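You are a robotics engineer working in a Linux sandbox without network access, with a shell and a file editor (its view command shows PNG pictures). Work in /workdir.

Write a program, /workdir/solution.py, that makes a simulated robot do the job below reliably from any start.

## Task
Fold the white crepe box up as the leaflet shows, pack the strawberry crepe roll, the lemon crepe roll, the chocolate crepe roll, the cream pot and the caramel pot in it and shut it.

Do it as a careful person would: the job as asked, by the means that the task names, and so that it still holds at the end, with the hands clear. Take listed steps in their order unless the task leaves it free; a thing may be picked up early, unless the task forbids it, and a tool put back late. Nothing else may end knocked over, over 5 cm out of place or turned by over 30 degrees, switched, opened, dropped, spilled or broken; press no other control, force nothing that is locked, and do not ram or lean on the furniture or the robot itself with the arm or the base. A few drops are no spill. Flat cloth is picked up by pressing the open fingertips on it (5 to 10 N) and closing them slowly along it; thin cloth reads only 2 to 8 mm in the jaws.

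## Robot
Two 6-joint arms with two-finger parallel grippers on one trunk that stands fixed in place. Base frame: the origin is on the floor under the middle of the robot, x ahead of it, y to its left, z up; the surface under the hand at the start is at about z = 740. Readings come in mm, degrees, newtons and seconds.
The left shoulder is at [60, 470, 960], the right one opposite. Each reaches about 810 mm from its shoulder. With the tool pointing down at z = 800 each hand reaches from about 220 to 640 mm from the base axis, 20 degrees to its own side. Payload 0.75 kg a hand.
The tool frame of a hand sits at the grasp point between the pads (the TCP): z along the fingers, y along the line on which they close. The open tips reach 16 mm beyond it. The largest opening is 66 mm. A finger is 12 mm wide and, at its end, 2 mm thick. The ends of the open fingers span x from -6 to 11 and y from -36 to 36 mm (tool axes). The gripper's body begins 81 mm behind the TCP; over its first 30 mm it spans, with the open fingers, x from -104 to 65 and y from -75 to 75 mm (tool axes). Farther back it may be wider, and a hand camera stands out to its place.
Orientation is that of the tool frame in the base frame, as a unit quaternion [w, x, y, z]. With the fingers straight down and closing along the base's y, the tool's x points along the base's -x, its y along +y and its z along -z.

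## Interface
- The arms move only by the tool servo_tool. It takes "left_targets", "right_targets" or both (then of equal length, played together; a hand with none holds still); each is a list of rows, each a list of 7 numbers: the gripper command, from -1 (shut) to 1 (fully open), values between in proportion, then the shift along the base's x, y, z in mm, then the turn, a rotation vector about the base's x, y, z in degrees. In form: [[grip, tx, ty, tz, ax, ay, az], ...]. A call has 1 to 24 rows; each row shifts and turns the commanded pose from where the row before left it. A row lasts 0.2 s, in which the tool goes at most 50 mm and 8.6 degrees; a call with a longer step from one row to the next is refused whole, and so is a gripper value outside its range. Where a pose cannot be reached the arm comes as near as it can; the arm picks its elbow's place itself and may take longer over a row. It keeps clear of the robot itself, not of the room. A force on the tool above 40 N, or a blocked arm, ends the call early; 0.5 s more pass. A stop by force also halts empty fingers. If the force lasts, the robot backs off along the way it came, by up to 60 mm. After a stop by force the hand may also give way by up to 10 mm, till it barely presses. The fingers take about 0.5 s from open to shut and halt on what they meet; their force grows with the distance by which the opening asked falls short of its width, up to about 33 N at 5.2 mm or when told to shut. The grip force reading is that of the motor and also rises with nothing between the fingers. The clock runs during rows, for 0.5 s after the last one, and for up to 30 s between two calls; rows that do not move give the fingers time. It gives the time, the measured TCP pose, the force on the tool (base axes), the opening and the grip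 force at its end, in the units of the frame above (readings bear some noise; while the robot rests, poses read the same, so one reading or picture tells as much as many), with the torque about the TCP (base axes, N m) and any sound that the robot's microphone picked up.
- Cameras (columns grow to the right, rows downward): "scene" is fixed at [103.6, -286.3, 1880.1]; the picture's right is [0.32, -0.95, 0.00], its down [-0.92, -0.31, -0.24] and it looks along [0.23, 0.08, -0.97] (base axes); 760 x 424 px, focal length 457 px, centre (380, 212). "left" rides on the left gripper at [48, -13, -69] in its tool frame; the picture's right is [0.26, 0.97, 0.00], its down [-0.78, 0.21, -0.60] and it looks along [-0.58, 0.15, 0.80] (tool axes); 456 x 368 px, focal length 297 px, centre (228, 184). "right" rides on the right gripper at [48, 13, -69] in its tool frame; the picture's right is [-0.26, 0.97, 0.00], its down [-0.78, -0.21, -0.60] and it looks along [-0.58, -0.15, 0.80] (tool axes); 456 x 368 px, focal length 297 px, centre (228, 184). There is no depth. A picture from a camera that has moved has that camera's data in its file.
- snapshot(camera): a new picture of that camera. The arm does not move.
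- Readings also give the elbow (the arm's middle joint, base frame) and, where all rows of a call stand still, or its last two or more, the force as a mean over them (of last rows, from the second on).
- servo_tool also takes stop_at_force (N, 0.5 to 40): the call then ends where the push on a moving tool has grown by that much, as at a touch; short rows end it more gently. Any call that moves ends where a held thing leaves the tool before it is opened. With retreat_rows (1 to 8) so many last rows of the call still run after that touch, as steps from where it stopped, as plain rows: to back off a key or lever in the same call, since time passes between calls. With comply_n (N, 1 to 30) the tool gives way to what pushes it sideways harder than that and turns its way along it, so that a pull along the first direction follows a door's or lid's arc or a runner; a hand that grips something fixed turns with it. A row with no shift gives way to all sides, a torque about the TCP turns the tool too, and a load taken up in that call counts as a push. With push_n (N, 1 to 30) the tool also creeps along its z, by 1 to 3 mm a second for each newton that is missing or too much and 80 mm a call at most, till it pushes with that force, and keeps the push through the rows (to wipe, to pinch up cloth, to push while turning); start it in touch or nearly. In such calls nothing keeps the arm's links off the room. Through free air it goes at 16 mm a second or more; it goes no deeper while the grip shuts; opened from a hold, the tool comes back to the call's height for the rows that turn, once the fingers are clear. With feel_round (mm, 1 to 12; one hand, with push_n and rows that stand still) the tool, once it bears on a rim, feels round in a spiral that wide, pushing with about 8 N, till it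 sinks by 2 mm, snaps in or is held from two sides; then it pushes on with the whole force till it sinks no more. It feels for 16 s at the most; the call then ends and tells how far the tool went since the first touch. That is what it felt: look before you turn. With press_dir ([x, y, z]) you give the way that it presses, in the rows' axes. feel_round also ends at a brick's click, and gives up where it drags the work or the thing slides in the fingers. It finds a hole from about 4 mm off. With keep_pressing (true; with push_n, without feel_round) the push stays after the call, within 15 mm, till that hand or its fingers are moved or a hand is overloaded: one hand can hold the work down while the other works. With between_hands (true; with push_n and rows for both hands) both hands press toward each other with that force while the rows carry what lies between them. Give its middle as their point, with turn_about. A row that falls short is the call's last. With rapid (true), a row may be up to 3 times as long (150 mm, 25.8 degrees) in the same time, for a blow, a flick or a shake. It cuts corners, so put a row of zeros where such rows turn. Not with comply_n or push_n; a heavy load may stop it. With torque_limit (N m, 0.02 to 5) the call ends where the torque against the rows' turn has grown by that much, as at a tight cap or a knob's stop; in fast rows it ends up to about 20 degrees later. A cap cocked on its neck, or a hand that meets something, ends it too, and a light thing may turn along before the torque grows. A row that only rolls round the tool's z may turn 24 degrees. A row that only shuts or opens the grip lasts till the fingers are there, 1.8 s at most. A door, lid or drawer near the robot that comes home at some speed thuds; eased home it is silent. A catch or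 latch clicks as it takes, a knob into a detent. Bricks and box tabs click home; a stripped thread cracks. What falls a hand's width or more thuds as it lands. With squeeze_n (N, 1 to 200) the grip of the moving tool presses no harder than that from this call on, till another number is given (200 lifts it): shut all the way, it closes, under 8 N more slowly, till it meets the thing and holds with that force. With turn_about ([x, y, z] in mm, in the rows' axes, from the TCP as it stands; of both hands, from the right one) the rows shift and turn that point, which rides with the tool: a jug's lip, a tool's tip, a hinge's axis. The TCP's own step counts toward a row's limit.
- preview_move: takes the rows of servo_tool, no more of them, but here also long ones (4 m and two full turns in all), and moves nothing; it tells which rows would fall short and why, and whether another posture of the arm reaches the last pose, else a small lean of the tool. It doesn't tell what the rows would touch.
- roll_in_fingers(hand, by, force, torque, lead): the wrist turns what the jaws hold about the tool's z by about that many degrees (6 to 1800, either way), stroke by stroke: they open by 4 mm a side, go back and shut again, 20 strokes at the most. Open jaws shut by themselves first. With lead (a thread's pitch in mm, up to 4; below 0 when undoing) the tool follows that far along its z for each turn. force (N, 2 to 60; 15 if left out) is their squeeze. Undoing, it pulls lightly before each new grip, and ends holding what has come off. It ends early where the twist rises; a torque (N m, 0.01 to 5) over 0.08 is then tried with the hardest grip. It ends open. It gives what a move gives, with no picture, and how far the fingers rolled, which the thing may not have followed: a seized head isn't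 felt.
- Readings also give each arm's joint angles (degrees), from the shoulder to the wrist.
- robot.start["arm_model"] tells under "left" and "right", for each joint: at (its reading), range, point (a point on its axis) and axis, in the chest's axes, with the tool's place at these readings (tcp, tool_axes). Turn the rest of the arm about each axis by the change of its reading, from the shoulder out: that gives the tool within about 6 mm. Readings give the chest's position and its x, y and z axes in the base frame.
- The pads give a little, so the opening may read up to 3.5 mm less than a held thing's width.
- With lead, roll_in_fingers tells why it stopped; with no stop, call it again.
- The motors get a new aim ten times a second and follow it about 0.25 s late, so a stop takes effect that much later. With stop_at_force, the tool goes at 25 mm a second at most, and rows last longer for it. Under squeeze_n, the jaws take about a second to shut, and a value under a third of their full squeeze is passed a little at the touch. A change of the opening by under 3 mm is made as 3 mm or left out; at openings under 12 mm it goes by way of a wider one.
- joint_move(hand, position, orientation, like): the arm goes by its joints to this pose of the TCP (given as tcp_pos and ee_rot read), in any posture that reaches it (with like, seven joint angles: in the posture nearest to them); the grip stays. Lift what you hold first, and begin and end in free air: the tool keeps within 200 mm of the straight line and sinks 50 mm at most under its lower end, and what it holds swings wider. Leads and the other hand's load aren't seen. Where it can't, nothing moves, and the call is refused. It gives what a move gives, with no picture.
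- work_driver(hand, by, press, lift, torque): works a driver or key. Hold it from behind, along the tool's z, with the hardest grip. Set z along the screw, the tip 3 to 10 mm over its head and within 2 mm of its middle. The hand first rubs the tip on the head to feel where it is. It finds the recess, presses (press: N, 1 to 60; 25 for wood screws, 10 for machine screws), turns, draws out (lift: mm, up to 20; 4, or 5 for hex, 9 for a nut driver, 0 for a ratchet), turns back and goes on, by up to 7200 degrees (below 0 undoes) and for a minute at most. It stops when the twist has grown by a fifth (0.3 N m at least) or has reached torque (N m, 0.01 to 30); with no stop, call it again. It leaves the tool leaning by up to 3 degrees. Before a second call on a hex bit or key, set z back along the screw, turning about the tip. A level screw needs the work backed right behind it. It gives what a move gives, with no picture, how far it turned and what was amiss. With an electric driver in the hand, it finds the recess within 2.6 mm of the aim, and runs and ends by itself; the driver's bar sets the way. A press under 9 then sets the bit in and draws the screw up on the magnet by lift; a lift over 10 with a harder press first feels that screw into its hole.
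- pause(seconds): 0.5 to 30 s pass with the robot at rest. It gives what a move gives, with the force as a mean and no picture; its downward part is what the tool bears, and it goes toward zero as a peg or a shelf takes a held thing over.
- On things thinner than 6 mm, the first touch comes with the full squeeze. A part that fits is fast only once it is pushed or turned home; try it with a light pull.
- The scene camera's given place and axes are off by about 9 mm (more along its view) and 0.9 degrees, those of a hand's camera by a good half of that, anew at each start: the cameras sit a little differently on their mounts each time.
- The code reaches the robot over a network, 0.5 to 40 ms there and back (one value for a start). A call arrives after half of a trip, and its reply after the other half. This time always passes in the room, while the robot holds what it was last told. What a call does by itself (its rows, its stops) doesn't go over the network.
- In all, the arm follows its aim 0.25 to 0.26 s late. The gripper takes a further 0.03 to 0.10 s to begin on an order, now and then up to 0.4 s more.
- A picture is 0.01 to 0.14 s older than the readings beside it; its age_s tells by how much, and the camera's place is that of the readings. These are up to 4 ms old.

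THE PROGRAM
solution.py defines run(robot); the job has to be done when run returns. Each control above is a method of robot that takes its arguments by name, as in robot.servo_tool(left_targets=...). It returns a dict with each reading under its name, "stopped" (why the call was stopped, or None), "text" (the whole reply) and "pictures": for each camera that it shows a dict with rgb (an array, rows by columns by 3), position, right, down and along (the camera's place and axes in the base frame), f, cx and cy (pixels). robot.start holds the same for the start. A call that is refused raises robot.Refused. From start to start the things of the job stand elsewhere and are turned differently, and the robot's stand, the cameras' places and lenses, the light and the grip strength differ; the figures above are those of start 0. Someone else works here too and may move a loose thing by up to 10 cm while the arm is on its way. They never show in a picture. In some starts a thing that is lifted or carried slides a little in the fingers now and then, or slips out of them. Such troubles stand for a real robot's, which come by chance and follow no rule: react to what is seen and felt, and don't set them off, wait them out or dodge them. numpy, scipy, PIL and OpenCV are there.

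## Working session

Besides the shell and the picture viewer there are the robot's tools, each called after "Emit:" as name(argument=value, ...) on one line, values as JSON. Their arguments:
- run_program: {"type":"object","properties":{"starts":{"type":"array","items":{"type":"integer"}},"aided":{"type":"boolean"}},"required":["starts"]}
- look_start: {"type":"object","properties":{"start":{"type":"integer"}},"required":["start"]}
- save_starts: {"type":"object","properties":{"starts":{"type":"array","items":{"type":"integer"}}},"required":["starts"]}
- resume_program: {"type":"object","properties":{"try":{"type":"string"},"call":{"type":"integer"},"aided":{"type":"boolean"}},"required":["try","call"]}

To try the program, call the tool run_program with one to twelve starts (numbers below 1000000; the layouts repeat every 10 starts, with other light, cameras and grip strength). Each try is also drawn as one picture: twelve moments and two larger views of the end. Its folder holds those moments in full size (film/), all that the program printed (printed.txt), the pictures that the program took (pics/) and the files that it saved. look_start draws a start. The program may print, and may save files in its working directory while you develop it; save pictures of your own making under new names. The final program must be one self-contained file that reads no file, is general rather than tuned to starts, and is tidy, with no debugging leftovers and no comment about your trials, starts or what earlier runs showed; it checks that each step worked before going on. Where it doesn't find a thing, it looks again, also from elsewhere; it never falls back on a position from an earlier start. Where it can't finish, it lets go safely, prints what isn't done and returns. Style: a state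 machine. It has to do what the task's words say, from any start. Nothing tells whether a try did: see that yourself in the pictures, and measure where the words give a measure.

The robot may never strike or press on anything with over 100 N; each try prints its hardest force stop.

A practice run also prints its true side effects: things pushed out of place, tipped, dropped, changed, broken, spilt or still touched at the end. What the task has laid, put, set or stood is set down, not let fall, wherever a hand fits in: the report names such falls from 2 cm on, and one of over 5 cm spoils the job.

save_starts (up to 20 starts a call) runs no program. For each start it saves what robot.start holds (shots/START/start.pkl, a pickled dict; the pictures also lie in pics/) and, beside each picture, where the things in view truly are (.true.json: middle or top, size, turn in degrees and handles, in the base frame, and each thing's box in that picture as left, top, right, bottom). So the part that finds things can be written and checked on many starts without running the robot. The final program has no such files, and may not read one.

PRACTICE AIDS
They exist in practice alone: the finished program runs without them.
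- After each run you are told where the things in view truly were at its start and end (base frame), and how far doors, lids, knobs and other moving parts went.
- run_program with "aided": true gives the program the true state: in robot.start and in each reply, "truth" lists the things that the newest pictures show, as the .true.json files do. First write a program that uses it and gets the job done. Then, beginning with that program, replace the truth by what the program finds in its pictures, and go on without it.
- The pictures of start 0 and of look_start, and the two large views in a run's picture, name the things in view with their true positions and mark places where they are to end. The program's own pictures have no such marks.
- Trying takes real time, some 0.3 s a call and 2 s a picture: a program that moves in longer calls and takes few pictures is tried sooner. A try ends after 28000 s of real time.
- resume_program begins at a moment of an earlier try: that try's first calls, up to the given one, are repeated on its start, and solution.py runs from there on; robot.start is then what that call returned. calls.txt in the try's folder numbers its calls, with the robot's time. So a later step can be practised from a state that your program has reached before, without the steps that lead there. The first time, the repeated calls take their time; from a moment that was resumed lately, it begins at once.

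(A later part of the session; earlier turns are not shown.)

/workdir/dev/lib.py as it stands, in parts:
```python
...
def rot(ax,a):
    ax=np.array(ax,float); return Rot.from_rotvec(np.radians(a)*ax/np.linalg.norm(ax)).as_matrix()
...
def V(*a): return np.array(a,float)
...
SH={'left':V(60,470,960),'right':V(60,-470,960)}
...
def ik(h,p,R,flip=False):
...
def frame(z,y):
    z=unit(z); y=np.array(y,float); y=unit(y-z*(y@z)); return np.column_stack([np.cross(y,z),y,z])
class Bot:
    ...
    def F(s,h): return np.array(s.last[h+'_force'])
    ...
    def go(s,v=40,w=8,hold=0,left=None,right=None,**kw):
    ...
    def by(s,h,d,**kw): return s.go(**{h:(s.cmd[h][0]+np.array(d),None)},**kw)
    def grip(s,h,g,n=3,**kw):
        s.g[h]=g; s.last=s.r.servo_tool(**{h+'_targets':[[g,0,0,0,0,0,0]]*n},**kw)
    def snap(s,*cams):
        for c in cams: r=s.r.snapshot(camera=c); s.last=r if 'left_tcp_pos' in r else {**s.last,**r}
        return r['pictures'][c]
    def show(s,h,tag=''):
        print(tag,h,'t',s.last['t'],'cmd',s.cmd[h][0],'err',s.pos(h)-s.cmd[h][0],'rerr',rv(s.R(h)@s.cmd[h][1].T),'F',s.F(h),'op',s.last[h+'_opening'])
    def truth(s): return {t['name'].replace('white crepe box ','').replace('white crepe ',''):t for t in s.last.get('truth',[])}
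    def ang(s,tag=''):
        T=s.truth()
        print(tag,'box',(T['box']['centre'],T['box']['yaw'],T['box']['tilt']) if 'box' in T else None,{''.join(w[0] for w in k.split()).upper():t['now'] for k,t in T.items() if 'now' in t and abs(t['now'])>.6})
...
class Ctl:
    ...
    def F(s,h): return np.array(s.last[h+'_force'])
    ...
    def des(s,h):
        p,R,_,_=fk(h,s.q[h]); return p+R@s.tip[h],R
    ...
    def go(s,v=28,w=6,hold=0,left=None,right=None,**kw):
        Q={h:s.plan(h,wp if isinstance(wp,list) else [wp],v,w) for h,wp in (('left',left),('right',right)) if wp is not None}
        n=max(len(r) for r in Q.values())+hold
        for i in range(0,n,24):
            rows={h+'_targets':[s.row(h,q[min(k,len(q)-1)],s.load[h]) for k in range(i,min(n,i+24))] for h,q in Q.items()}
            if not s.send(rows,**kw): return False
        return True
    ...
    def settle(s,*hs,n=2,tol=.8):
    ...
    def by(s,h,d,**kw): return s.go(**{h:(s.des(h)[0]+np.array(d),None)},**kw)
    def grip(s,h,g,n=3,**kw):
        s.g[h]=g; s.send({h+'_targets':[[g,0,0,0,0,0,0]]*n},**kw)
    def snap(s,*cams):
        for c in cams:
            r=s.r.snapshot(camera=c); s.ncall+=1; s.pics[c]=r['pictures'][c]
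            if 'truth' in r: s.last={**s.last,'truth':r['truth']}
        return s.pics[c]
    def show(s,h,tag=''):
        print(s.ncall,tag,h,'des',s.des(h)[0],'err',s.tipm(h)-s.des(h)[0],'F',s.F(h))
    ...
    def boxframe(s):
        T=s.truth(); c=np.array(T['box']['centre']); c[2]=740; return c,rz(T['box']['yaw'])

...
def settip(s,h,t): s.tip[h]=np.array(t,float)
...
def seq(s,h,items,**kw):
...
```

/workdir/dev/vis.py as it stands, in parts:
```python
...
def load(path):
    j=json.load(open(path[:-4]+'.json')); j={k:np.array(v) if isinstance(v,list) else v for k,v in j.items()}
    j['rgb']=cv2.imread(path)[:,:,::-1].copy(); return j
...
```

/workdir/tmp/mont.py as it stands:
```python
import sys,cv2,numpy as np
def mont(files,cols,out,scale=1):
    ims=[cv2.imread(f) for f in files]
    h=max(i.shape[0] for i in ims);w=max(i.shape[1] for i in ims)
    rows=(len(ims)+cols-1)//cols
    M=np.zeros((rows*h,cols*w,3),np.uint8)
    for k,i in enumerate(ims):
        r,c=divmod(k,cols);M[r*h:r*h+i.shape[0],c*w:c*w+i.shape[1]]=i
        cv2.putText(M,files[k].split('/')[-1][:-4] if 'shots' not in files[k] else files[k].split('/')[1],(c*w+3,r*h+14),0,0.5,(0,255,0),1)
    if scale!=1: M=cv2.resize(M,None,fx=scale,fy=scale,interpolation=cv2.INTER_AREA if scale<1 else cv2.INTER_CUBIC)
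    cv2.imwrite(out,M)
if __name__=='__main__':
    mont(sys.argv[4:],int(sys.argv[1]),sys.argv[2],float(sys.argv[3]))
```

```bash
cd /workdir; ls; ls dev tmp runs | head -100; cat dev/lib.py
```

```text
dev
pics
runs
shots
solution.py
start0
tmp
dev:
__pycache__
exp_cycle.py
exp_trials.py
lib.py
vis.py

runs:
002_start1
003_start7
004_start7
005_start22
005_start7
006_start7
007_start7
008_start1
009_start1
010_start1
011_start1
012_start1
013_start1
014_start1
015_start1
016_start1
017_start0
018_start0
019_start0
020_start0
021_start3
022_start3
023_start3
024_start3
025_start3
026_start3
027_start3
028_start3
029_start13
029_start3
030_start3
031_start3
032_start0
032_start10
032_start20

tmp:
fr.py
fr2.py
fr3.py
fr4.py
geo.py
kp.py
last.sh
log.sh
m1.png
m2.png
mont.py
import numpy as np, time, json, pickle
from scipy.spatial.transform import Rotation as Rot
np.set_printoptions(precision=1,suppress=True,linewidth=200)
def q2R(q): return Rot.from_quat([q[1],q[2],q[3],q[0]]).as_matrix()
def R2q(R):
    q=Rot.from_matrix(R).as_quat(); return [q[3],q[0],q[1],q[2]]
DOWN=np.diag([-1.,1,-1])
def rot(ax,a):
    ax=np.array(ax,float); return Rot.from_rotvec(np.radians(a)*ax/np.linalg.norm(ax)).as_matrix()
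def rx(a): return rot([1,0,0],a)
def ry(a): return rot([0,1,0],a)
def rz(a): return rot([0,0,1],a)
def V(*a): return np.array(a,float)
def unit(v): v=np.array(v,float); return v/np.linalg.norm(v)
def rv(R): return np.degrees(Rot.from_matrix(R).as_rotvec())
SH={'left':V(60,470,960),'right':V(60,-470,960)}
SG={'left':-1,'right':1}
def fk(h,q):
    s=SG[h]; q=list(q)
    R=rz(s*q[0])@ry(q[1]); e=SH[h]+R@V(59.5,0,300)
    R=R@ry(q[3]); w=e+R@V(0,0,300)
    R=R@rz(s*q[4])@ry(q[5])@rz(s*q[6])
    return w+R@V(0,0,199.8),R,e,w
def ik(h,p,R,flip=False):
    s=SG[h]; w=np.array(p)-199.8*R[:,2]-SH[h]
    a=np.degrees(np.arctan2(w[1],w[0])); r=np.hypot(w[0],w[1]); L=np.hypot(59.5,300); d=np.linalg.norm(w)
    c=(d*d-L*L-300*300)/(2*L*300)
    if c>1: return None
    off=np.degrees(np.arctan2(59.5,300)); el=np.degrees(np.arccos(c))
    q2=np.degrees(np.arctan2(r,w[2])-np.arctan2(300*np.sin(np.radians(el)),L+300*c))-off
    q4=el+off
    M=(rz(a)@ry(q2+q4)).T@R
    e=Rot.from_matrix(M).as_euler('ZYZ',degrees=True)
    if flip: e=V(e[0]+180,-e[1],e[2]+180)
    e=(e+180)%360-180
    return V(s*a,q2,0,q4,s*e[0],e[1],s*e[2])
def frame(z,y):
    z=unit(z); y=np.array(y,float); y=unit(y-z*(y@z)); return np.column_stack([np.cross(y,z),y,z])
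class Bot:
    def __init__(s,robot):
        s.r=robot; s.last=robot.start
        s.cmd={h:[np.array(s.last[h+'_tcp_pos']),q2R(s.last[h+'_ee_rot'])] for h in SH}
        s.g={h:(1. if s.last[h+'_opening']>60 else -1. if s.last[h+'_opening']<6 else s.last[h+'_opening']/33-1) for h in SH}
    def pos(s,h): return np.array(s.last[h+'_tcp_pos'])
    def R(s,h): return q2R(s.last[h+'_ee_rot'])
    def F(s,h): return np.array(s.last[h+'_force'])
    def rows(s,h,wps,v,w):
        out=[];p,R=s.cmd[h]
        for p2,R2 in wps:
            p2=np.array(p2,float); R2=R if R2 is None else R2
            n=max(1,int(np.ceil(np.linalg.norm(p2-p)/v-1e-6)),int(np.ceil(np.linalg.norm(rv(R2@R.T))/w-1e-6)))
            out+=[[float(s.g[h]),*map(float,(p2-p)/n),*map(float,rv(R2@R.T)/n)]]*n
            p,R=p2,R2
        s.cmd[h]=[p,R]
        return out
    def go(s,v=40,w=8,hold=0,left=None,right=None,**kw):
        rows={}
        for h,wp in (('left',left),('right',right)):
            if wp is None: continue
            rows[h]=s.rows(h,wp if isinstance(wp,list) else [wp],v,w)
        n=max(len(r) for r in rows.values())+hold
        for h in rows: rows[h]+=[[float(s.g[h]),0,0,0,0,0,0]]*(n-len(rows[h]))
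        for i in range(0,n,24):
            s.last=s.r.servo_tool(**{h+'_targets':r[i:i+24] for h,r in rows.items()},**kw)
            bad=[(k,s.last[k]) for k in s.last if 'reach' in k or 'sound' in k or 'heard' in k]
            if bad: print('!!',bad)
            if s.last['stopped'] or any('reach' in k for k,_ in bad):
                print('STOP',s.last['stopped'])
                for h in rows: s.cmd[h]=[s.pos(h),s.R(h)]
                break
        return s.last
    def by(s,h,d,**kw): return s.go(**{h:(s.cmd[h][0]+np.array(d),None)},**kw)
    def grip(s,h,g,n=3,**kw):
        s.g[h]=g; s.last=s.r.servo_tool(**{h+'_targets':[[g,0,0,0,0,0,0]]*n},**kw)
    def snap(s,*cams):
        for c in cams: r=s.r.snapshot(camera=c); s.last=r if 'left_tcp_pos' in r else {**s.last,**r}
        return r['pictures'][c]
    def show(s,h,tag=''):
        print(tag,h,'t',s.last['t'],'cmd',s.cmd[h][0],'err',s.pos(h)-s.cmd[h][0],'rerr',rv(s.R(h)@s.cmd[h][1].T),'F',s.F(h),'op',s.last[h+'_opening'])
    def truth(s): return {t['name'].replace('white crepe box ','').replace('white crepe ',''):t for t in s.last.get('truth',[])}
    def ang(s,tag=''):
        T=s.truth()
        print(tag,'box',(T['box']['centre'],T['box']['yaw'],T['box']['tilt']) if 'box' in T else None,{''.join(w[0] for w in k.split()).upper():t['now'] for k,t in T.items() if 'now' in t and abs(t['now'])>.6})
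JI=[0,1,3,4,5,6]
def jac(h,q):
    p,R,_,_=fk(h,q); J=np.zeros((6,7))
    for j in JI:
        p2,R2,_,_=fk(h,np.array(q)+np.eye(7)[j]*1e-3); J[:3,j]=(p2-p)/np.radians(1e-3)/1000; J[3:,j]=rv(R2@R.T)/1e-3
    return J
def grav(h,q):
    def pe(q):
        p,R,e,w=fk(h,q); return (0.5*(SH[h][2]+e[2])*0.8+0.5*(e[2]+w[2])*0.7+0.8*(w+R@V(-10,0,100))[2])*9.81e-3
    return np.array([(pe(q+np.eye(7)[j]*.01)-pe(q))/np.radians(.01) for j in range(7)])

DEAD=V(.15,.68,0,.42,.2,.22,.2)
SAGK=V(0,.16,0,.17,1.0,.1,.3)
KP=V(.8,.21,0,.21,.8,.35,2.)
TIP=V(0,0,16)
class Ctl:
    def __init__(s,robot,state=None):
        s.r=robot; s.last=robot.start; s.pics={}
        s.cmd={};s.q={};s.dir={};s.bias={};s.g={};s.tip={};s.load={}
        for h in SH:
            s.cmd[h]=(s.pos(h)+V(1,0,8),DOWN.copy()); s.q[h]=s.qm(h); s.dir[h]=np.zeros(7); s.bias[h]=np.zeros(7); s.g[h]=1.; s.tip[h]=TIP.copy(); s.load[h]=np.zeros(3)
        s.ncall=0
        if state:
            s.__dict__.update(pickle.load(open(state,'rb')))
    def mark(s,name):
        pickle.dump({k:v for k,v in s.__dict__.items() if k not in('r',)},open(name+'.pkl','wb')); print('MARK',name,'call',s.ncall)
    def pos(s,h): return np.array(s.last[h+'_tcp_pos'])
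    def R(s,h): return q2R(s.last[h+'_ee_rot'])
    def F(s,h): return np.array(s.last[h+'_force'])
    def qm(s,h):
        q=ik(h,s.pos(h),s.R(h)); return np.array(s.last[h+'_joint angles']) if q is None else q
    def tipm(s,h): return s.pos(h)+s.R(h)@s.tip[h]
    def des(s,h):
        p,R,_,_=fk(h,s.q[h]); return p+R@s.tip[h],R
    def row(s,h,q,F):
        dq=q-s.q[h]; s.dir[h]=np.clip(s.dir[h]+dq/.08,-1,1); s.q[h]=q
        d=s.dir[h]
        qc=q+s.bias[h]+SAGK*grav(h,q)+DEAD*d
        if np.any(F): qc=qc+KP*(jac(h,q)[:3].T@F)
        p,R,_,_=fk(h,qc); p0,R0=s.cmd[h]; s.cmd[h]=(p,R)
        return [float(s.g[h]),*map(float,p-p0),*map(float,rv(R@R0.T))]
    def plan(s,h,wps,v,w):
        p,R=s.des(h); out=[]
        for wp in wps:
            p2=np.array(wp[0],float); R2=R if wp[1] is None else wp[1]
            r=rv(R2@R.T); n=max(1,int(np.ceil(np.linalg.norm(p2-p)/v-1e-3)),int(np.ceil(np.linalg.norm(r)/w-1e-3)))
            for i in range(1,n+1):
                Ri=Rot.from_rotvec(np.radians(r*i/n)).as_matrix()@R
                q=ik(h,p+(p2-p)*i/n-Ri@s.tip[h],Ri)
                if q is None: raise ValueError(f'unreachable {h} {p2}')
                out.append(q)
            p,R=p2,R2
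        return out
    def go(s,v=28,w=6,hold=0,left=None,right=None,**kw):
        Q={h:s.plan(h,wp if isinstance(wp,list) else [wp],v,w) for h,wp in (('left',left),('right',right)) if wp is not None}
        n=max(len(r) for r in Q.values())+hold
        for i in range(0,n,24):
            rows={h+'_targets':[s.row(h,q[min(k,len(q)-1)],s.load[h]) for k in range(i,min(n,i+24))] for h,q in Q.items()}
            if not s.send(rows,**kw): return False
        return True
    def send(s,rows,**kw):
        s.last=s.r.servo_tool(**rows,**kw); s.ncall+=1; pickle.dump((s.ncall,dict(s.cmd),dict(s.q),dict(s.dir),{k:v for k,v in s.last.items() if k not in('pictures','text')}),open('trace.pkl','ab'))
        extra=[l for l in s.last['text'].split('\n') if not l.startswith(('t:','left_','right_','chest','left joints','right joints'))]
        if extra: print('!!',s.ncall,extra)
        if s.last['stopped'] or any('reach' in k for k in s.last):
            for h in SH:
                if h+'_targets' in rows: s.cmd[h]=(s.pos(h),s.R(h)); s.q[h]=s.qm(h)
            if 'stop_at_force' not in kw and 'held thing' not in str(s.last['stopped']): s.snap('scene'); raise Abort()
            return False
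        return True
    def settle(s,*hs,n=2,tol=.8):
        for i in range(n):
            rows={}
            for h in hs:
                if np.linalg.norm(s.tipm(h)-s.des(h)[0])<tol: continue
                e=s.q[h]-s.qm(h)
                same=e*s.dir[h]>0
                s.bias[h]+=np.where(np.abs(s.dir[h])>.9,e,0)
                s.dir[h]=np.where(np.abs(e)>.04,np.sign(e),s.dir[h])
                rows[h+'_targets']=[s.row(h,s.q[h],s.load[h])]
            if not rows: break
            s.send(rows)
    def by(s,h,d,**kw): return s.go(**{h:(s.des(h)[0]+np.array(d),None)},**kw)
    def grip(s,h,g,n=3,**kw):
        s.g[h]=g; s.send({h+'_targets':[[g,0,0,0,0,0,0]]*n},**kw)
    def snap(s,*cams):
        for c in cams:
            r=s.r.snapshot(camera=c); s.ncall+=1; s.pics[c]=r['pictures'][c]
            if 'truth' in r: s.last={**s.last,'truth':r['truth']}
        return s.pics[c]
    def show(s,h,tag=''):
        print(s.ncall,tag,h,'des',s.des(h)[0],'err',s.tipm(h)-s.des(h)[0],'F',s.F(h))
    truth=Bot.truth; ang=Bot.ang
    def boxframe(s):
        T=s.truth(); c=np.array(T['box']['centre']); c[2]=740; return c,rz(T['box']['yaw'])

class Abort(Exception): pass
def experiment(f):
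    def run(robot):
        import sys,traceback
        out=sys.stdout; sys.stdout=open('log.txt','w',buffering=1)
        try: f(robot)
        except Exception: print(traceback.format_exc()[-700:]); print('ABORTED',file=out)
        sys.stdout=out
    return run
def settip(s,h,t): s.tip[h]=np.array(t,float)
Ctl.settip=settip
def touch(s,h,step=2.5,n=12,sink=1.0):
    e0=(s.tipm(h)-s.des(h)[0])[2]
    for i in range(n):
        z=s.tipm(h)[2]; s.by(h,[0,0,-step]); e=(s.tipm(h)-s.des(h)[0])[2]
        if z-s.tipm(h)[2]<step*.4 and e-e0>2.2: break
    else: print('no touch'); raise Abort()
    z=s.tipm(h)[2]; print('touch',h,'z',round(z,1),'e0',round(e0,1),'e',round(e,1),'F',s.F(h))
    return z-e0-sink
Ctl.touch=touch
def trace(run):
    import glob; f=open(glob.glob(f'/workdir/runs/{run}*/trace.pkl')[0],'rb'); out=[]
    while True:
        try: out.append(pickle.load(f))
        except EOFError: return out
def seq(s,h,items,**kw):
    for i in range(0,len(items),24):
        rows=[]
        for p,R,g in items[i:i+24]:
            q=ik(h,p,R)
            if q is None: raise ValueError(f'unreachable {h} {p}')
            s.g[h]=float(np.clip(g,-1,1)); rows.append(s.row(h,q,s.load[h]))
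        if not s.send({h+'_targets':rows},**kw): return False
    return True
Ctl.seq=seq
def land(s,h,z0=742,depth=7):
    p=s.des(h)[0]; s.go(**{h:(V(p[0],p[1],z0-depth),None)},v=5)
    z=s.tipm(h)[2]; print('land',h,round(z,1),'F',s.F(h)); return z
Ctl.land=land
def resume(robot,run,n):
    b=Ctl(robot); t=[x for x in trace(run) if x[0]<=n][-1]
    b.ncall,b.cmd,b.q,b.dir=n,t[1],t[2],t[3]; b.last={**t[4],**robot.start}
    for h in SH: b.g[h]=1. if b.last[h+'_opening']>62 else -1.
    return b
```

View /workdir/start0/pics/000_scene.png

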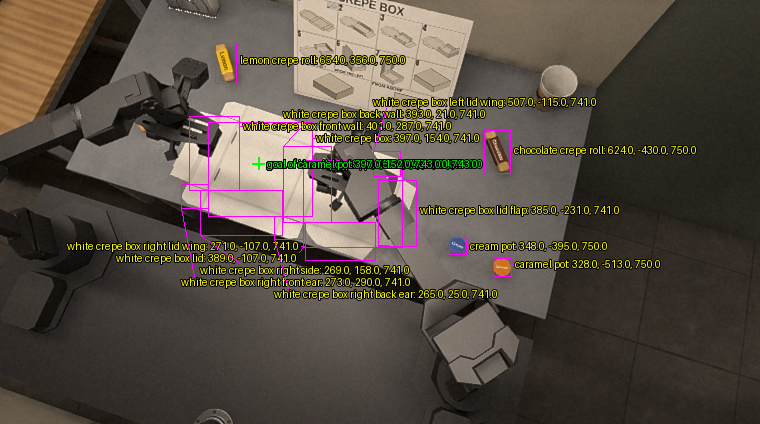

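```bash
cd /workdir; python -c "
import json,glob
f=sorted(glob.glob('shots/0/pics/*scene*.true.json')+glob.glob('shots/0/*scene*.true.json'))
print(f)
d=json.load(open(f[0]))
for t in (d if isinstance(d,list) else d.get('things',d)): print(t)
"; ls runs/002_start1/pics runs/003_start7/pics runs/004_start7/pics pics | head -60; cat dev/vis.py; cat tmp/last.sh tmp/log.sh; cat solution.py
```

```text
['shots/0/pics/000_scene.true.json']
{'name': 'white crepe box', 'centre': [397.0, 154.0, 741.0], 'size': [203.0, 213.0, 3.0], 'yaw': 178.0, 'tilt': 0, 'foot_top_z': [740.0, 743.0], 'box': [208, 122, 312, 216]}
{'name': 'strawberry crepe roll', 'centre': [451.0, 466.0, 750.0], 'size': [120.0, 32.0, 21.0], 'yaw': -32.0, 'tilt': 0, 'foot_top_z': [740.0, 761.0]}
{'name': 'white crepe box inside', 'top': [397.0, 152.0, 743.0], 'size': [176.0, 176.0], 'yaw': 178.0}
{'name': 'lemon crepe roll', 'centre': [654.0, 356.0, 750.0], 'size': [120.0, 32.0, 21.0], 'yaw': -144.0, 'tilt': 0, 'foot_top_z': [740.0, 761.0], 'box': [215, 43, 236, 83]}
{'name': 'chocolate crepe roll', 'centre': [624.0, -430.0, 750.0], 'size': [120.0, 32.0, 21.0], 'yaw': -144.0, 'tilt': 0, 'foot_top_z': [740.0, 761.0], 'box': [484, 130, 510, 173]}
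{'name': 'cream pot', 'centre': [348.0, -395.0, 750.0], 'size': [43.0, 43.0, 21.0], 'yaw': -99.0, 'tilt': 0, 'foot_top_z': [740.0, 761.0], 'box': [449, 237, 466, 254]}
{'name': 'caramel pot', 'centre': [328.0, -513.0, 750.0], 'size': [43.0, 43.0, 21.0], 'yaw': -80.0, 'tilt': 0, 'foot_top_z': [740.0, 761.0], 'box': [493, 258, 511, 276]}
{'name': 'white crepe box right lid wing', 'centre': [271.0, -107.0, 741.0], 'handles': [[254.0, -119.0, 741.0]], 'moves': 'turns', 'axis': [0.03, 1.0, 0.0], 'pivot': [292.0, -104.0, 741.0], 'now': 0.0, 'shut_open': [90.0, 0.0], 'box': [305, 222, 375, 260]}
{'name': 'white crepe box lid', 'centre': [389.0, -107.0, 741.0], 'moves': 'turns', 'axis': [-1.0, 0.03, 0.0], 'pivot': [392.0, -6.0, 741.0], 'now': 0.0, 'shut_open': [90.0, 0.0], 'box': [303, 160, 402, 247]}
{'name': 'white crepe box lid flap', 'centre': [385.0, -231.0, 741.0], 'handles': [[384.0, -246.0, 741.0]], 'moves': 'turns', 'axis': [-1.0, 0.03, 0.0], 'pivot': [386.0, -209.0, 741.0], 'now': 0.0, 'shut_open': [90.0, 0.0], 'box': [378, 180, 416, 246]}
{'name': 'white crepe box right side', 'centre': [269.0, 158.0, 741.0], 'moves': 'turns', 'axis': [0.03, 1.0, 0.0], 'pivot': [295.0, 157.0, 741.0], 'now': 0.0, 'shut_open': [90.0, 0.0], 'box': [200, 190, 282, 235]}
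{'name': 'white crepe box right front ear', 'centre': [273.0, 290.0, 741.0], 'handles': [[278.0, 313.0, 741.0]], 'moves': 'turns', 'axis': [1.0, -0.03, 0.0], 'pivot': [271.0, 261.0, 741.0], 'now': -0.0, 'shut_open': [90.0, 0.0], 'box': [181, 184, 208, 208]}
{'name': 'white crepe box front wall', 'centre': [401.0, 287.0, 741.0], 'moves': 'turns', 'axis': [1.0, -0.03, 0.0], 'pivot': [400.0, 260.0, 741.0], 'now': -0.0, 'shut_open': [90.0, 0.0], 'box': [189, 116, 239, 190]}
{'name': 'white crepe box right back ear', 'centre': [265.0, 25.0, 741.0], 'handles': [[268.0, 2.0, 741.0]], 'moves': 'turns', 'axis': [-1.0, 0.03, 0.0], 'pivot': [265.0, 55.0, 741.0], 'now': 0.0, 'shut_open': [90.0, 0.0], 'box': [274, 216, 303, 239]}
{'name': 'white crepe box back wall', 'centre': [393.0, 21.0, 741.0], 'moves': 'turns', 'axis': [-1.0, 0.03, 0.0], 'pivot': [393.0, 47.0, 741.0], 'now': -0.0, 'shut_open': [90.0, 0.0], 'box': [283, 146, 331, 222]}
{'name': 'white crepe box left lid wing', 'centre': [507.0, -115.0, 741.0], 'handles': [[522.0, -127.0, 741.0]], 'moves': 'turns', 'axis': [-0.03, -1.0, 0.0], 'pivot': [486.0, -110.0, 741.0], 'now': 0.0, 'shut_open': [90.0, 0.0], 'box': [373, 151, 400, 176]}
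pics:

runs/002_start1/pics:
000_left.json
000_left.png
000_right.json
000_right.png
000_scene.json
000_scene.png

runs/003_start7/pics:
000_left.json
000_left.png
000_right.json
000_right.png
000_scene.json
000_scene.png
002_scene.json
002_scene.png
004_left.json
004_left.png
006_left.json
006_left.png
009_left.json
009_left.png
011_left.json
011_left.png
013_left.json
013_left.png

runs/004_start7/pics:
000_left.json
000_left.png
000_right.json
000_right.png
000_scene.json
000_scene.png
002_scene.json
002_scene.png
007_left.json
007_left.png
035_right.json
035_right.png
036_scene.json
036_scene.png
038_right.json
038_right.png
040_right.json
040_right.png
041_left.json
041_left.png
044_right.json
044_right.png
071_right.json
071_right.png
072_left.json
072_left.png
import numpy as np, cv2, json, pickle
def load(path):
    j=json.load(open(path[:-4]+'.json')); j={k:np.array(v) if isinstance(v,list) else v for k,v in j.items()}
    j['rgb']=cv2.imread(path)[:,:,::-1].copy(); return j
def proj(c,P):
    d=np.asarray(P,float)-c['position']; z=d@c['along']
    return np.stack([c['cx']+c['f']*(d@c['right'])/z,c['cy']+c['f']*(d@c['down'])/z],-1)
def back(c,uv,z):
    uv=np.asarray(uv,float); d=c['along']+((uv[...,0:1]-c['cx'])*c['right']+(uv[...,1:2]-c['cy'])*c['down'])/c['f']
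    return c['position']+d*((z-c['position'][2])/d[...,2:3])
def top(c,z,x0=0,x1=900,y0=-750,y1=750,s=2.,grid=100):
    xs=np.arange(x1,x0,-s);ys=np.arange(y1,y0,-s)
    P=np.stack([*np.meshgrid(xs,ys,indexing='ij'),np.full((len(xs),len(ys)),z)],-1)
    uv=proj(c,P).astype(np.float32)-0.5
    im=cv2.remap(c['rgb'],uv[...,0],uv[...,1],cv2.INTER_CUBIC)[:,:,::-1].copy()
    if grid:
        for x in range(int(np.ceil(x0/grid)*grid),int(x1),grid):
            for y in range(int(np.ceil(y0/grid)*grid),int(y1),grid):
                cv2.circle(im,(int((y1-y)/s),int((x1-x)/s)),1,(0,255,255) if x and y else (0,0,255),-1)
    return im
#!/bin/bash
# usage: last.sh run cols scale [from]
R=$(ls -d /workdir/runs/$1* | head -1)
python3 /workdir/tmp/mont.py $2 /workdir/tmp/m1.png $3 $(ls $R/pics/*.png | grep -v 000_ | grep -E "${4:-.}")
#!/bin/bash
N=$(ls -d /workdir/runs/* | xargs -n1 basename | cut -d_ -f1 | sort -n | tail -1)
for R in /workdir/runs/${N}_*; do echo $R; cat $R/log.txt; done
import sys; sys.path.insert(0,'/workdir/dev')
from lib import *
@experiment
def run(robot):
    b=Ctl(robot); h='left'; c,B=b.boxframe(); W=lambda *p:c+B@V(*p); R0=frame([0,0,-1],-B[:,0])
    op=lambda:b.last[h+'_opening']
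    b.settip(h,(0,34,16))
    b.go(left=(W(-20,-70,130),R0),right=(V(330,-400,1000),None)); b.snap('left')
    b.go(left=(W(0,0,12),R0),v=20); b.land(h,743,8); b.by(h,[35,10,0],v=10); b.by(h,[0,0,35])
    for sg,name in ((1,'right side'),(-1,'left side')):
      for trial in range(2):
        c,B=b.boxframe(); o=sg*B[:,0]; ax=np.cross(o,[0,0,1]); R0=frame([0,0,-1],-B[:,0]); b.settip(h,(0,34*sg,16)); X,Y=96*sg,-70
        if not trial: a0=0
        Rr=lambda a:rot(ax,a+a0)@R0
        def mv(a1,a2,w1,w2,g=None,n=None,hold=0,**kw):
            n=n or int(max(1,abs(a2-a1)/4,abs(w2-w1)/5)); it=[]
            for t in list(np.arange(1,n+1)/n)+[1]*hold:
                R=Rr(a1+(a2-a1)*t); w=w1+(w2-w1)*t; it.append((p-R@V(0,sg*(w/2+1),16),R,w/33-1 if g is None else g))
            return b.seq(h,it,**kw)
        if not trial:
            b.go(left=(W(X,Y,25),Rr(6))); b.snap('left'); b.go(left=(W(X,Y,12),Rr(6)),v=15); z1=b.land(h,743,6)
            b.go(left=(W(X,Y,18),Rr(-7)),v=15); b.land(h,748.5,6); z2=(b.pos(h)+b.R(h)@V(0,-34*sg,16))[2]; print('z',z1,z2)
            a0=np.degrees((z2-z1)/53)-.4
        b.go(left=[(W(X,Y,16),Rr(0)),(W(X,Y,9),Rr(0)),(W(X,Y,z1-743),Rr(0))],v=5); p=b.des(h)[0]
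        b.load[h]=V(0,0,-12); N=14
        mv(0,0,66,56,g=-1,n=4,hold=3,squeeze_n=N); o0=op(); last=None
        for a in np.arange(0,16,2):
            ok=mv(a,a+2,op(),op(),g=-1,squeeze_n=N) and op()>45; th=b.truth()[name]['now']
            if not ok: break
            last=(th,op(),b.last[h+'_grasp_force'],b.F(h))
        print(name,'op',o0,'last',last,'held' if ok else 'slipped')
        b.load[h]=V(0,0,0)
        if ok: mv(a+2,0,op(),op(),g=-1)
        b.settip(h,(0,sg*(op()/2+1),16)); b.by(h,[0,0,14]); b.grip(h,1); b.ang()
```

```bash
cd /workdir; python - <<'E'
import sys; sys.path.insert(0,'dev')
from vis import *
import glob
fs=sorted(glob.glob('runs/004_start7/pics/*.png'))
print(fs)
E
python tmp/mont.py 4 tmp/m1.png 1 $(ls runs/003_start7/pics/*left.png runs/004_start7/pics/03[58]*.png runs/004_start7/pics/04[0]*.png)
```

```text
['runs/004_start7/pics/000_left.png', 'runs/004_start7/pics/000_right.png', 'runs/004_start7/pics/000_scene.png', 'runs/004_start7/pics/002_scene.png', 'runs/004_start7/pics/007_left.png', 'runs/004_start7/pics/035_right.png', 'runs/004_start7/pics/036_scene.png', 'runs/004_start7/pics/038_right.png', 'runs/004_start7/pics/040_right.png', 'runs/004_start7/pics/041_left.png', 'runs/004_start7/pics/044_right.png', 'runs/004_start7/pics/071_right.png', 'runs/004_start7/pics/072_left.png']
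```

View /workdir/tmp/m1.png

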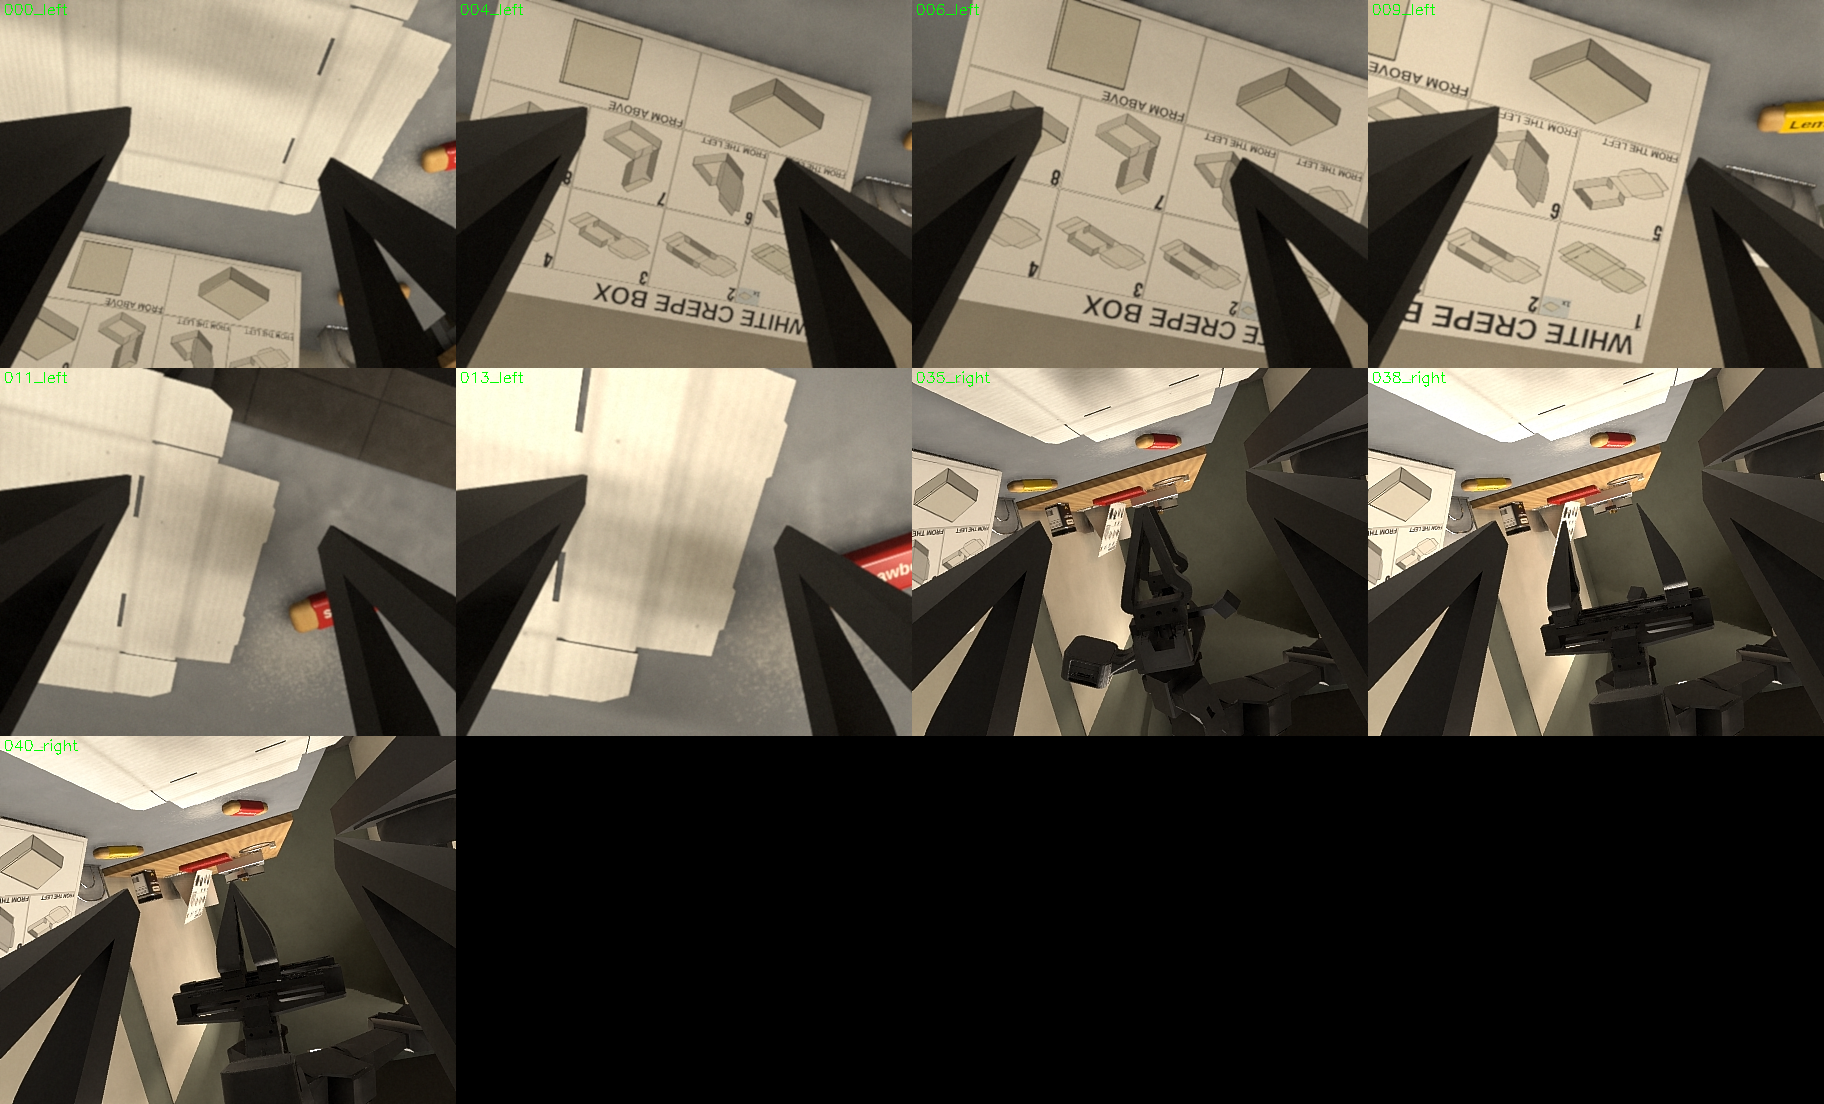

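```bash
cd /workdir; cat > tmp/reach.py <<'E'
import sys; sys.path.insert(0,'/workdir/dev')
from lib import *
def ok(h,tip,z):
    R=frame(z,[1,0.01,0]) if abs(z[0])<.9 else frame(z,[0,1,0])
    q=ik(h,tip-16*R[:,2],R)
    if q is None: return None
    w=tip-215.8*R[:,2]
    if np.linalg.norm(w-SH[h])>588 or not(-104<q[1]<70) or not 2<q[3]<178: return None
    return q
print('left arm; max lean (deg) of tool top toward +y,-y,+x,-x ; tip at z=745; * = passes q5<30')
for x in (220,270,330,400,470,530,590):
    s=f'{x:4d} '
    for y in (350,250,150,50,-50,-150):
        c=''
        for d in ((0,1),(0,-1),(1,0),(-1,0)):
            good=[];sing=False
            for a in range(0,66,5):
                z=-V(d[0]*np.sin(np.radians(a)),d[1]*np.sin(np.radians(a)),np.cos(np.radians(a)))
                q=ik('left',V(x,y,745)-16*z,frame(z,[d[1],d[0],0]))
                if q is None: continue
                w=V(x,y,745)-215.8*z
                if np.linalg.norm(w-SH['left'])>588 or q[1]>70 or q[1]<-104 or q[3]>178 or q[5]>124: continue
                if q[5]<25: continue
                good.append(a)
            c+=(f'{min(good):2d}-{max(good):2d}' if good else '  -  ')+' '
        s+='|'+c
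    print(s)
E
python tmp/reach.py
```

```text
left arm; max lean (deg) of tool top toward +y,-y,+x,-x ; tip at z=745; * = passes q5<30
 220 |30-65 10-65 10-65 30-65 | 0-65  0-65  0-65  0-65 | 0-65  0-65  0-65  0-65 | 0-65  0-40  0-60  0-65 | 0-65  0-10  0-30  0-65 |15-65   -     -     -   
 270 |25-65  5-65  5-65 30-65 | 0-65  0-65  0-65  0-65 | 0-65  0-60  0-65  0-65 | 0-65  0-35  0-50  0-65 | 0-65  0- 5  0-15  0-65 |20-65   -     -     -   
 330 | 0-65  0-65  0-65  0-65 | 0-65  0-65  0-65  0-65 | 0-65  0-55  0-60  0-65 | 0-65  0-25  0-35  0-65 | 0-65  0- 0  0- 0  0-65 |30-65   -     -     -   
 400 | 0-65  0-65  0-65  0-65 | 0-65  0-65  0-55  0-65 | 0-65  0-40  0-40  0-65 | 0-65  0-15  0-15  0-65 |15-65   -     -   20-65 |45-65   -     -     -   
 470 | 0-65  0-65  0-45  0-65 | 0-65  0-50  0-35  0-65 | 0-65  0-25  0-20  0-65 | 0-65  0- 0  0- 0  0-65 |30-65   -     -   45-50 |  -     -     -     -   
 530 | 0-65  0-55  0-25  0-65 | 0-65  0-35  0-20  0-65 | 0-65  0- 5  0- 5  0-65 |20-65   -     -   20-65 |  -     -     -     -   |  -     -     -     -   
 590 | 0-65  0-35  0-10  0-65 | 0-65  0- 5  0- 0  0-65 |20-65   -     -   10-65 |  -     -     -   35-65 |  -     -     -     -   |  -     -     -     -   
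```

```bash
cd /workdir; cat > solution.py <<'E'
import sys; sys.path.insert(0,'/workdir/dev')
from lib import *
Z=V(0,0,1)
@experiment
def run(robot):
    b=Ctl(robot); h='left'; name='right front ear'
    op=lambda:b.last[h+'_opening']
    def geo():
        c,B=b.boxframe(); return c+B@V(124,-103.1,1.6),-B[:,1]
    H,o=geo(); ax=np.cross(o,Z)
    R0=frame([0,0,-1],o); print(R0)
    b.settip(h,(0,-34,16))
    b.go(left=(H+V(0,0,120),R0),right=(V(330,-400,1000),None)); b.snap('left')
    H,o=geo(); a0=-3.
    Rr=lambda a:rot(ax,a+a0)@R0
    def mv(a1,a2,w1,w2,g=None,n=None,hold=0,**kw):
        n=n or int(max(1,abs(a2-a1)/4,abs(w2-w1)/5)); it=[]
        for t in list(np.arange(1,n+1)/n)+[1]*hold:
            R=Rr(a1+(a2-a1)*t); w=w1+(w2-w1)*t; it.append((p-R@V(0,-(w/2+1),16),R,w/33-1 if g is None else g))
        return b.seq(h,it,**kw)
    P=H-o*4
    b.go(left=[(P+Z*20,Rr(0))],v=20); b.settle(h); b.snap('left')
    b.go(left=[(P+Z*8,Rr(0)),(P+Z*-1,Rr(0))],v=5); p=b.des(h)[0]; b.show(h)
    b.load[h]=V(0,0,-5)
    mv(0,0,66,60,g=-1,n=3,hold=3,squeeze_n=6); print('op',op()); b.show(h)
    for a in np.arange(0,50,10):
        ok=mv(a,a+10,op(),op(),g=-1,squeeze_n=6); print(a+10,op(),b.truth()[name]['now'],b.F(h))
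    b.snap('left')
    b.load[h]=V(0,0,0)
    mv(50,10,op(),op(),g=-1); b.grip(h,1); b.by(h,[0,0,50]); b.ang('after pinch')
    b.settip(h,(0,0,0))
    for A,hold in ((60,0),(60,20),(90,0),(120,0),(145,0),(145,20)):
        H,o=geo(); ax=np.cross(o,Z); th=b.truth()[name]['now']
        def pose(a,d,n=0):
            u=rot(ax,a)@o; nn=rot(ax,a)@Z; return H+u*d+nn*n,frame(-u,-nn)
        e=max(th,35)
        b.g[h]=-.1
        if th<30:
            b.go(left=[pose(e,110,-5)]); b.go(left=[pose(e,75,-11),pose(e,50,-5)],v=12)
        else:
            b.go(left=[pose(e,110)]); b.go(left=[pose(e,48)],v=15)
        b.grip(h,-1,n=6,squeeze_n=25); print('grip',op(),b.truth()[name]['now'])
        b.go(left=[pose(a,46) for a in np.linspace(e,A,int((A-e)/6)+2)])
        if hold: b.last={**b.last,**robot.pause(seconds=hold)}; b.ncall+=1
        b.ang(f'at {A}'); b.snap('left')
        back=max(35,A-35-.2*A)
        b.go(left=[pose(a,46) for a in np.linspace(A,back,int((A-back)/6)+2)])
        b.grip(h,1); b.go(left=[pose(back,110)]); b.ang('released')
        b.last={**b.last,**robot.pause(seconds=10)}; b.ncall+=1; b.ang('10s later')
E
```

```text
(no output)
```

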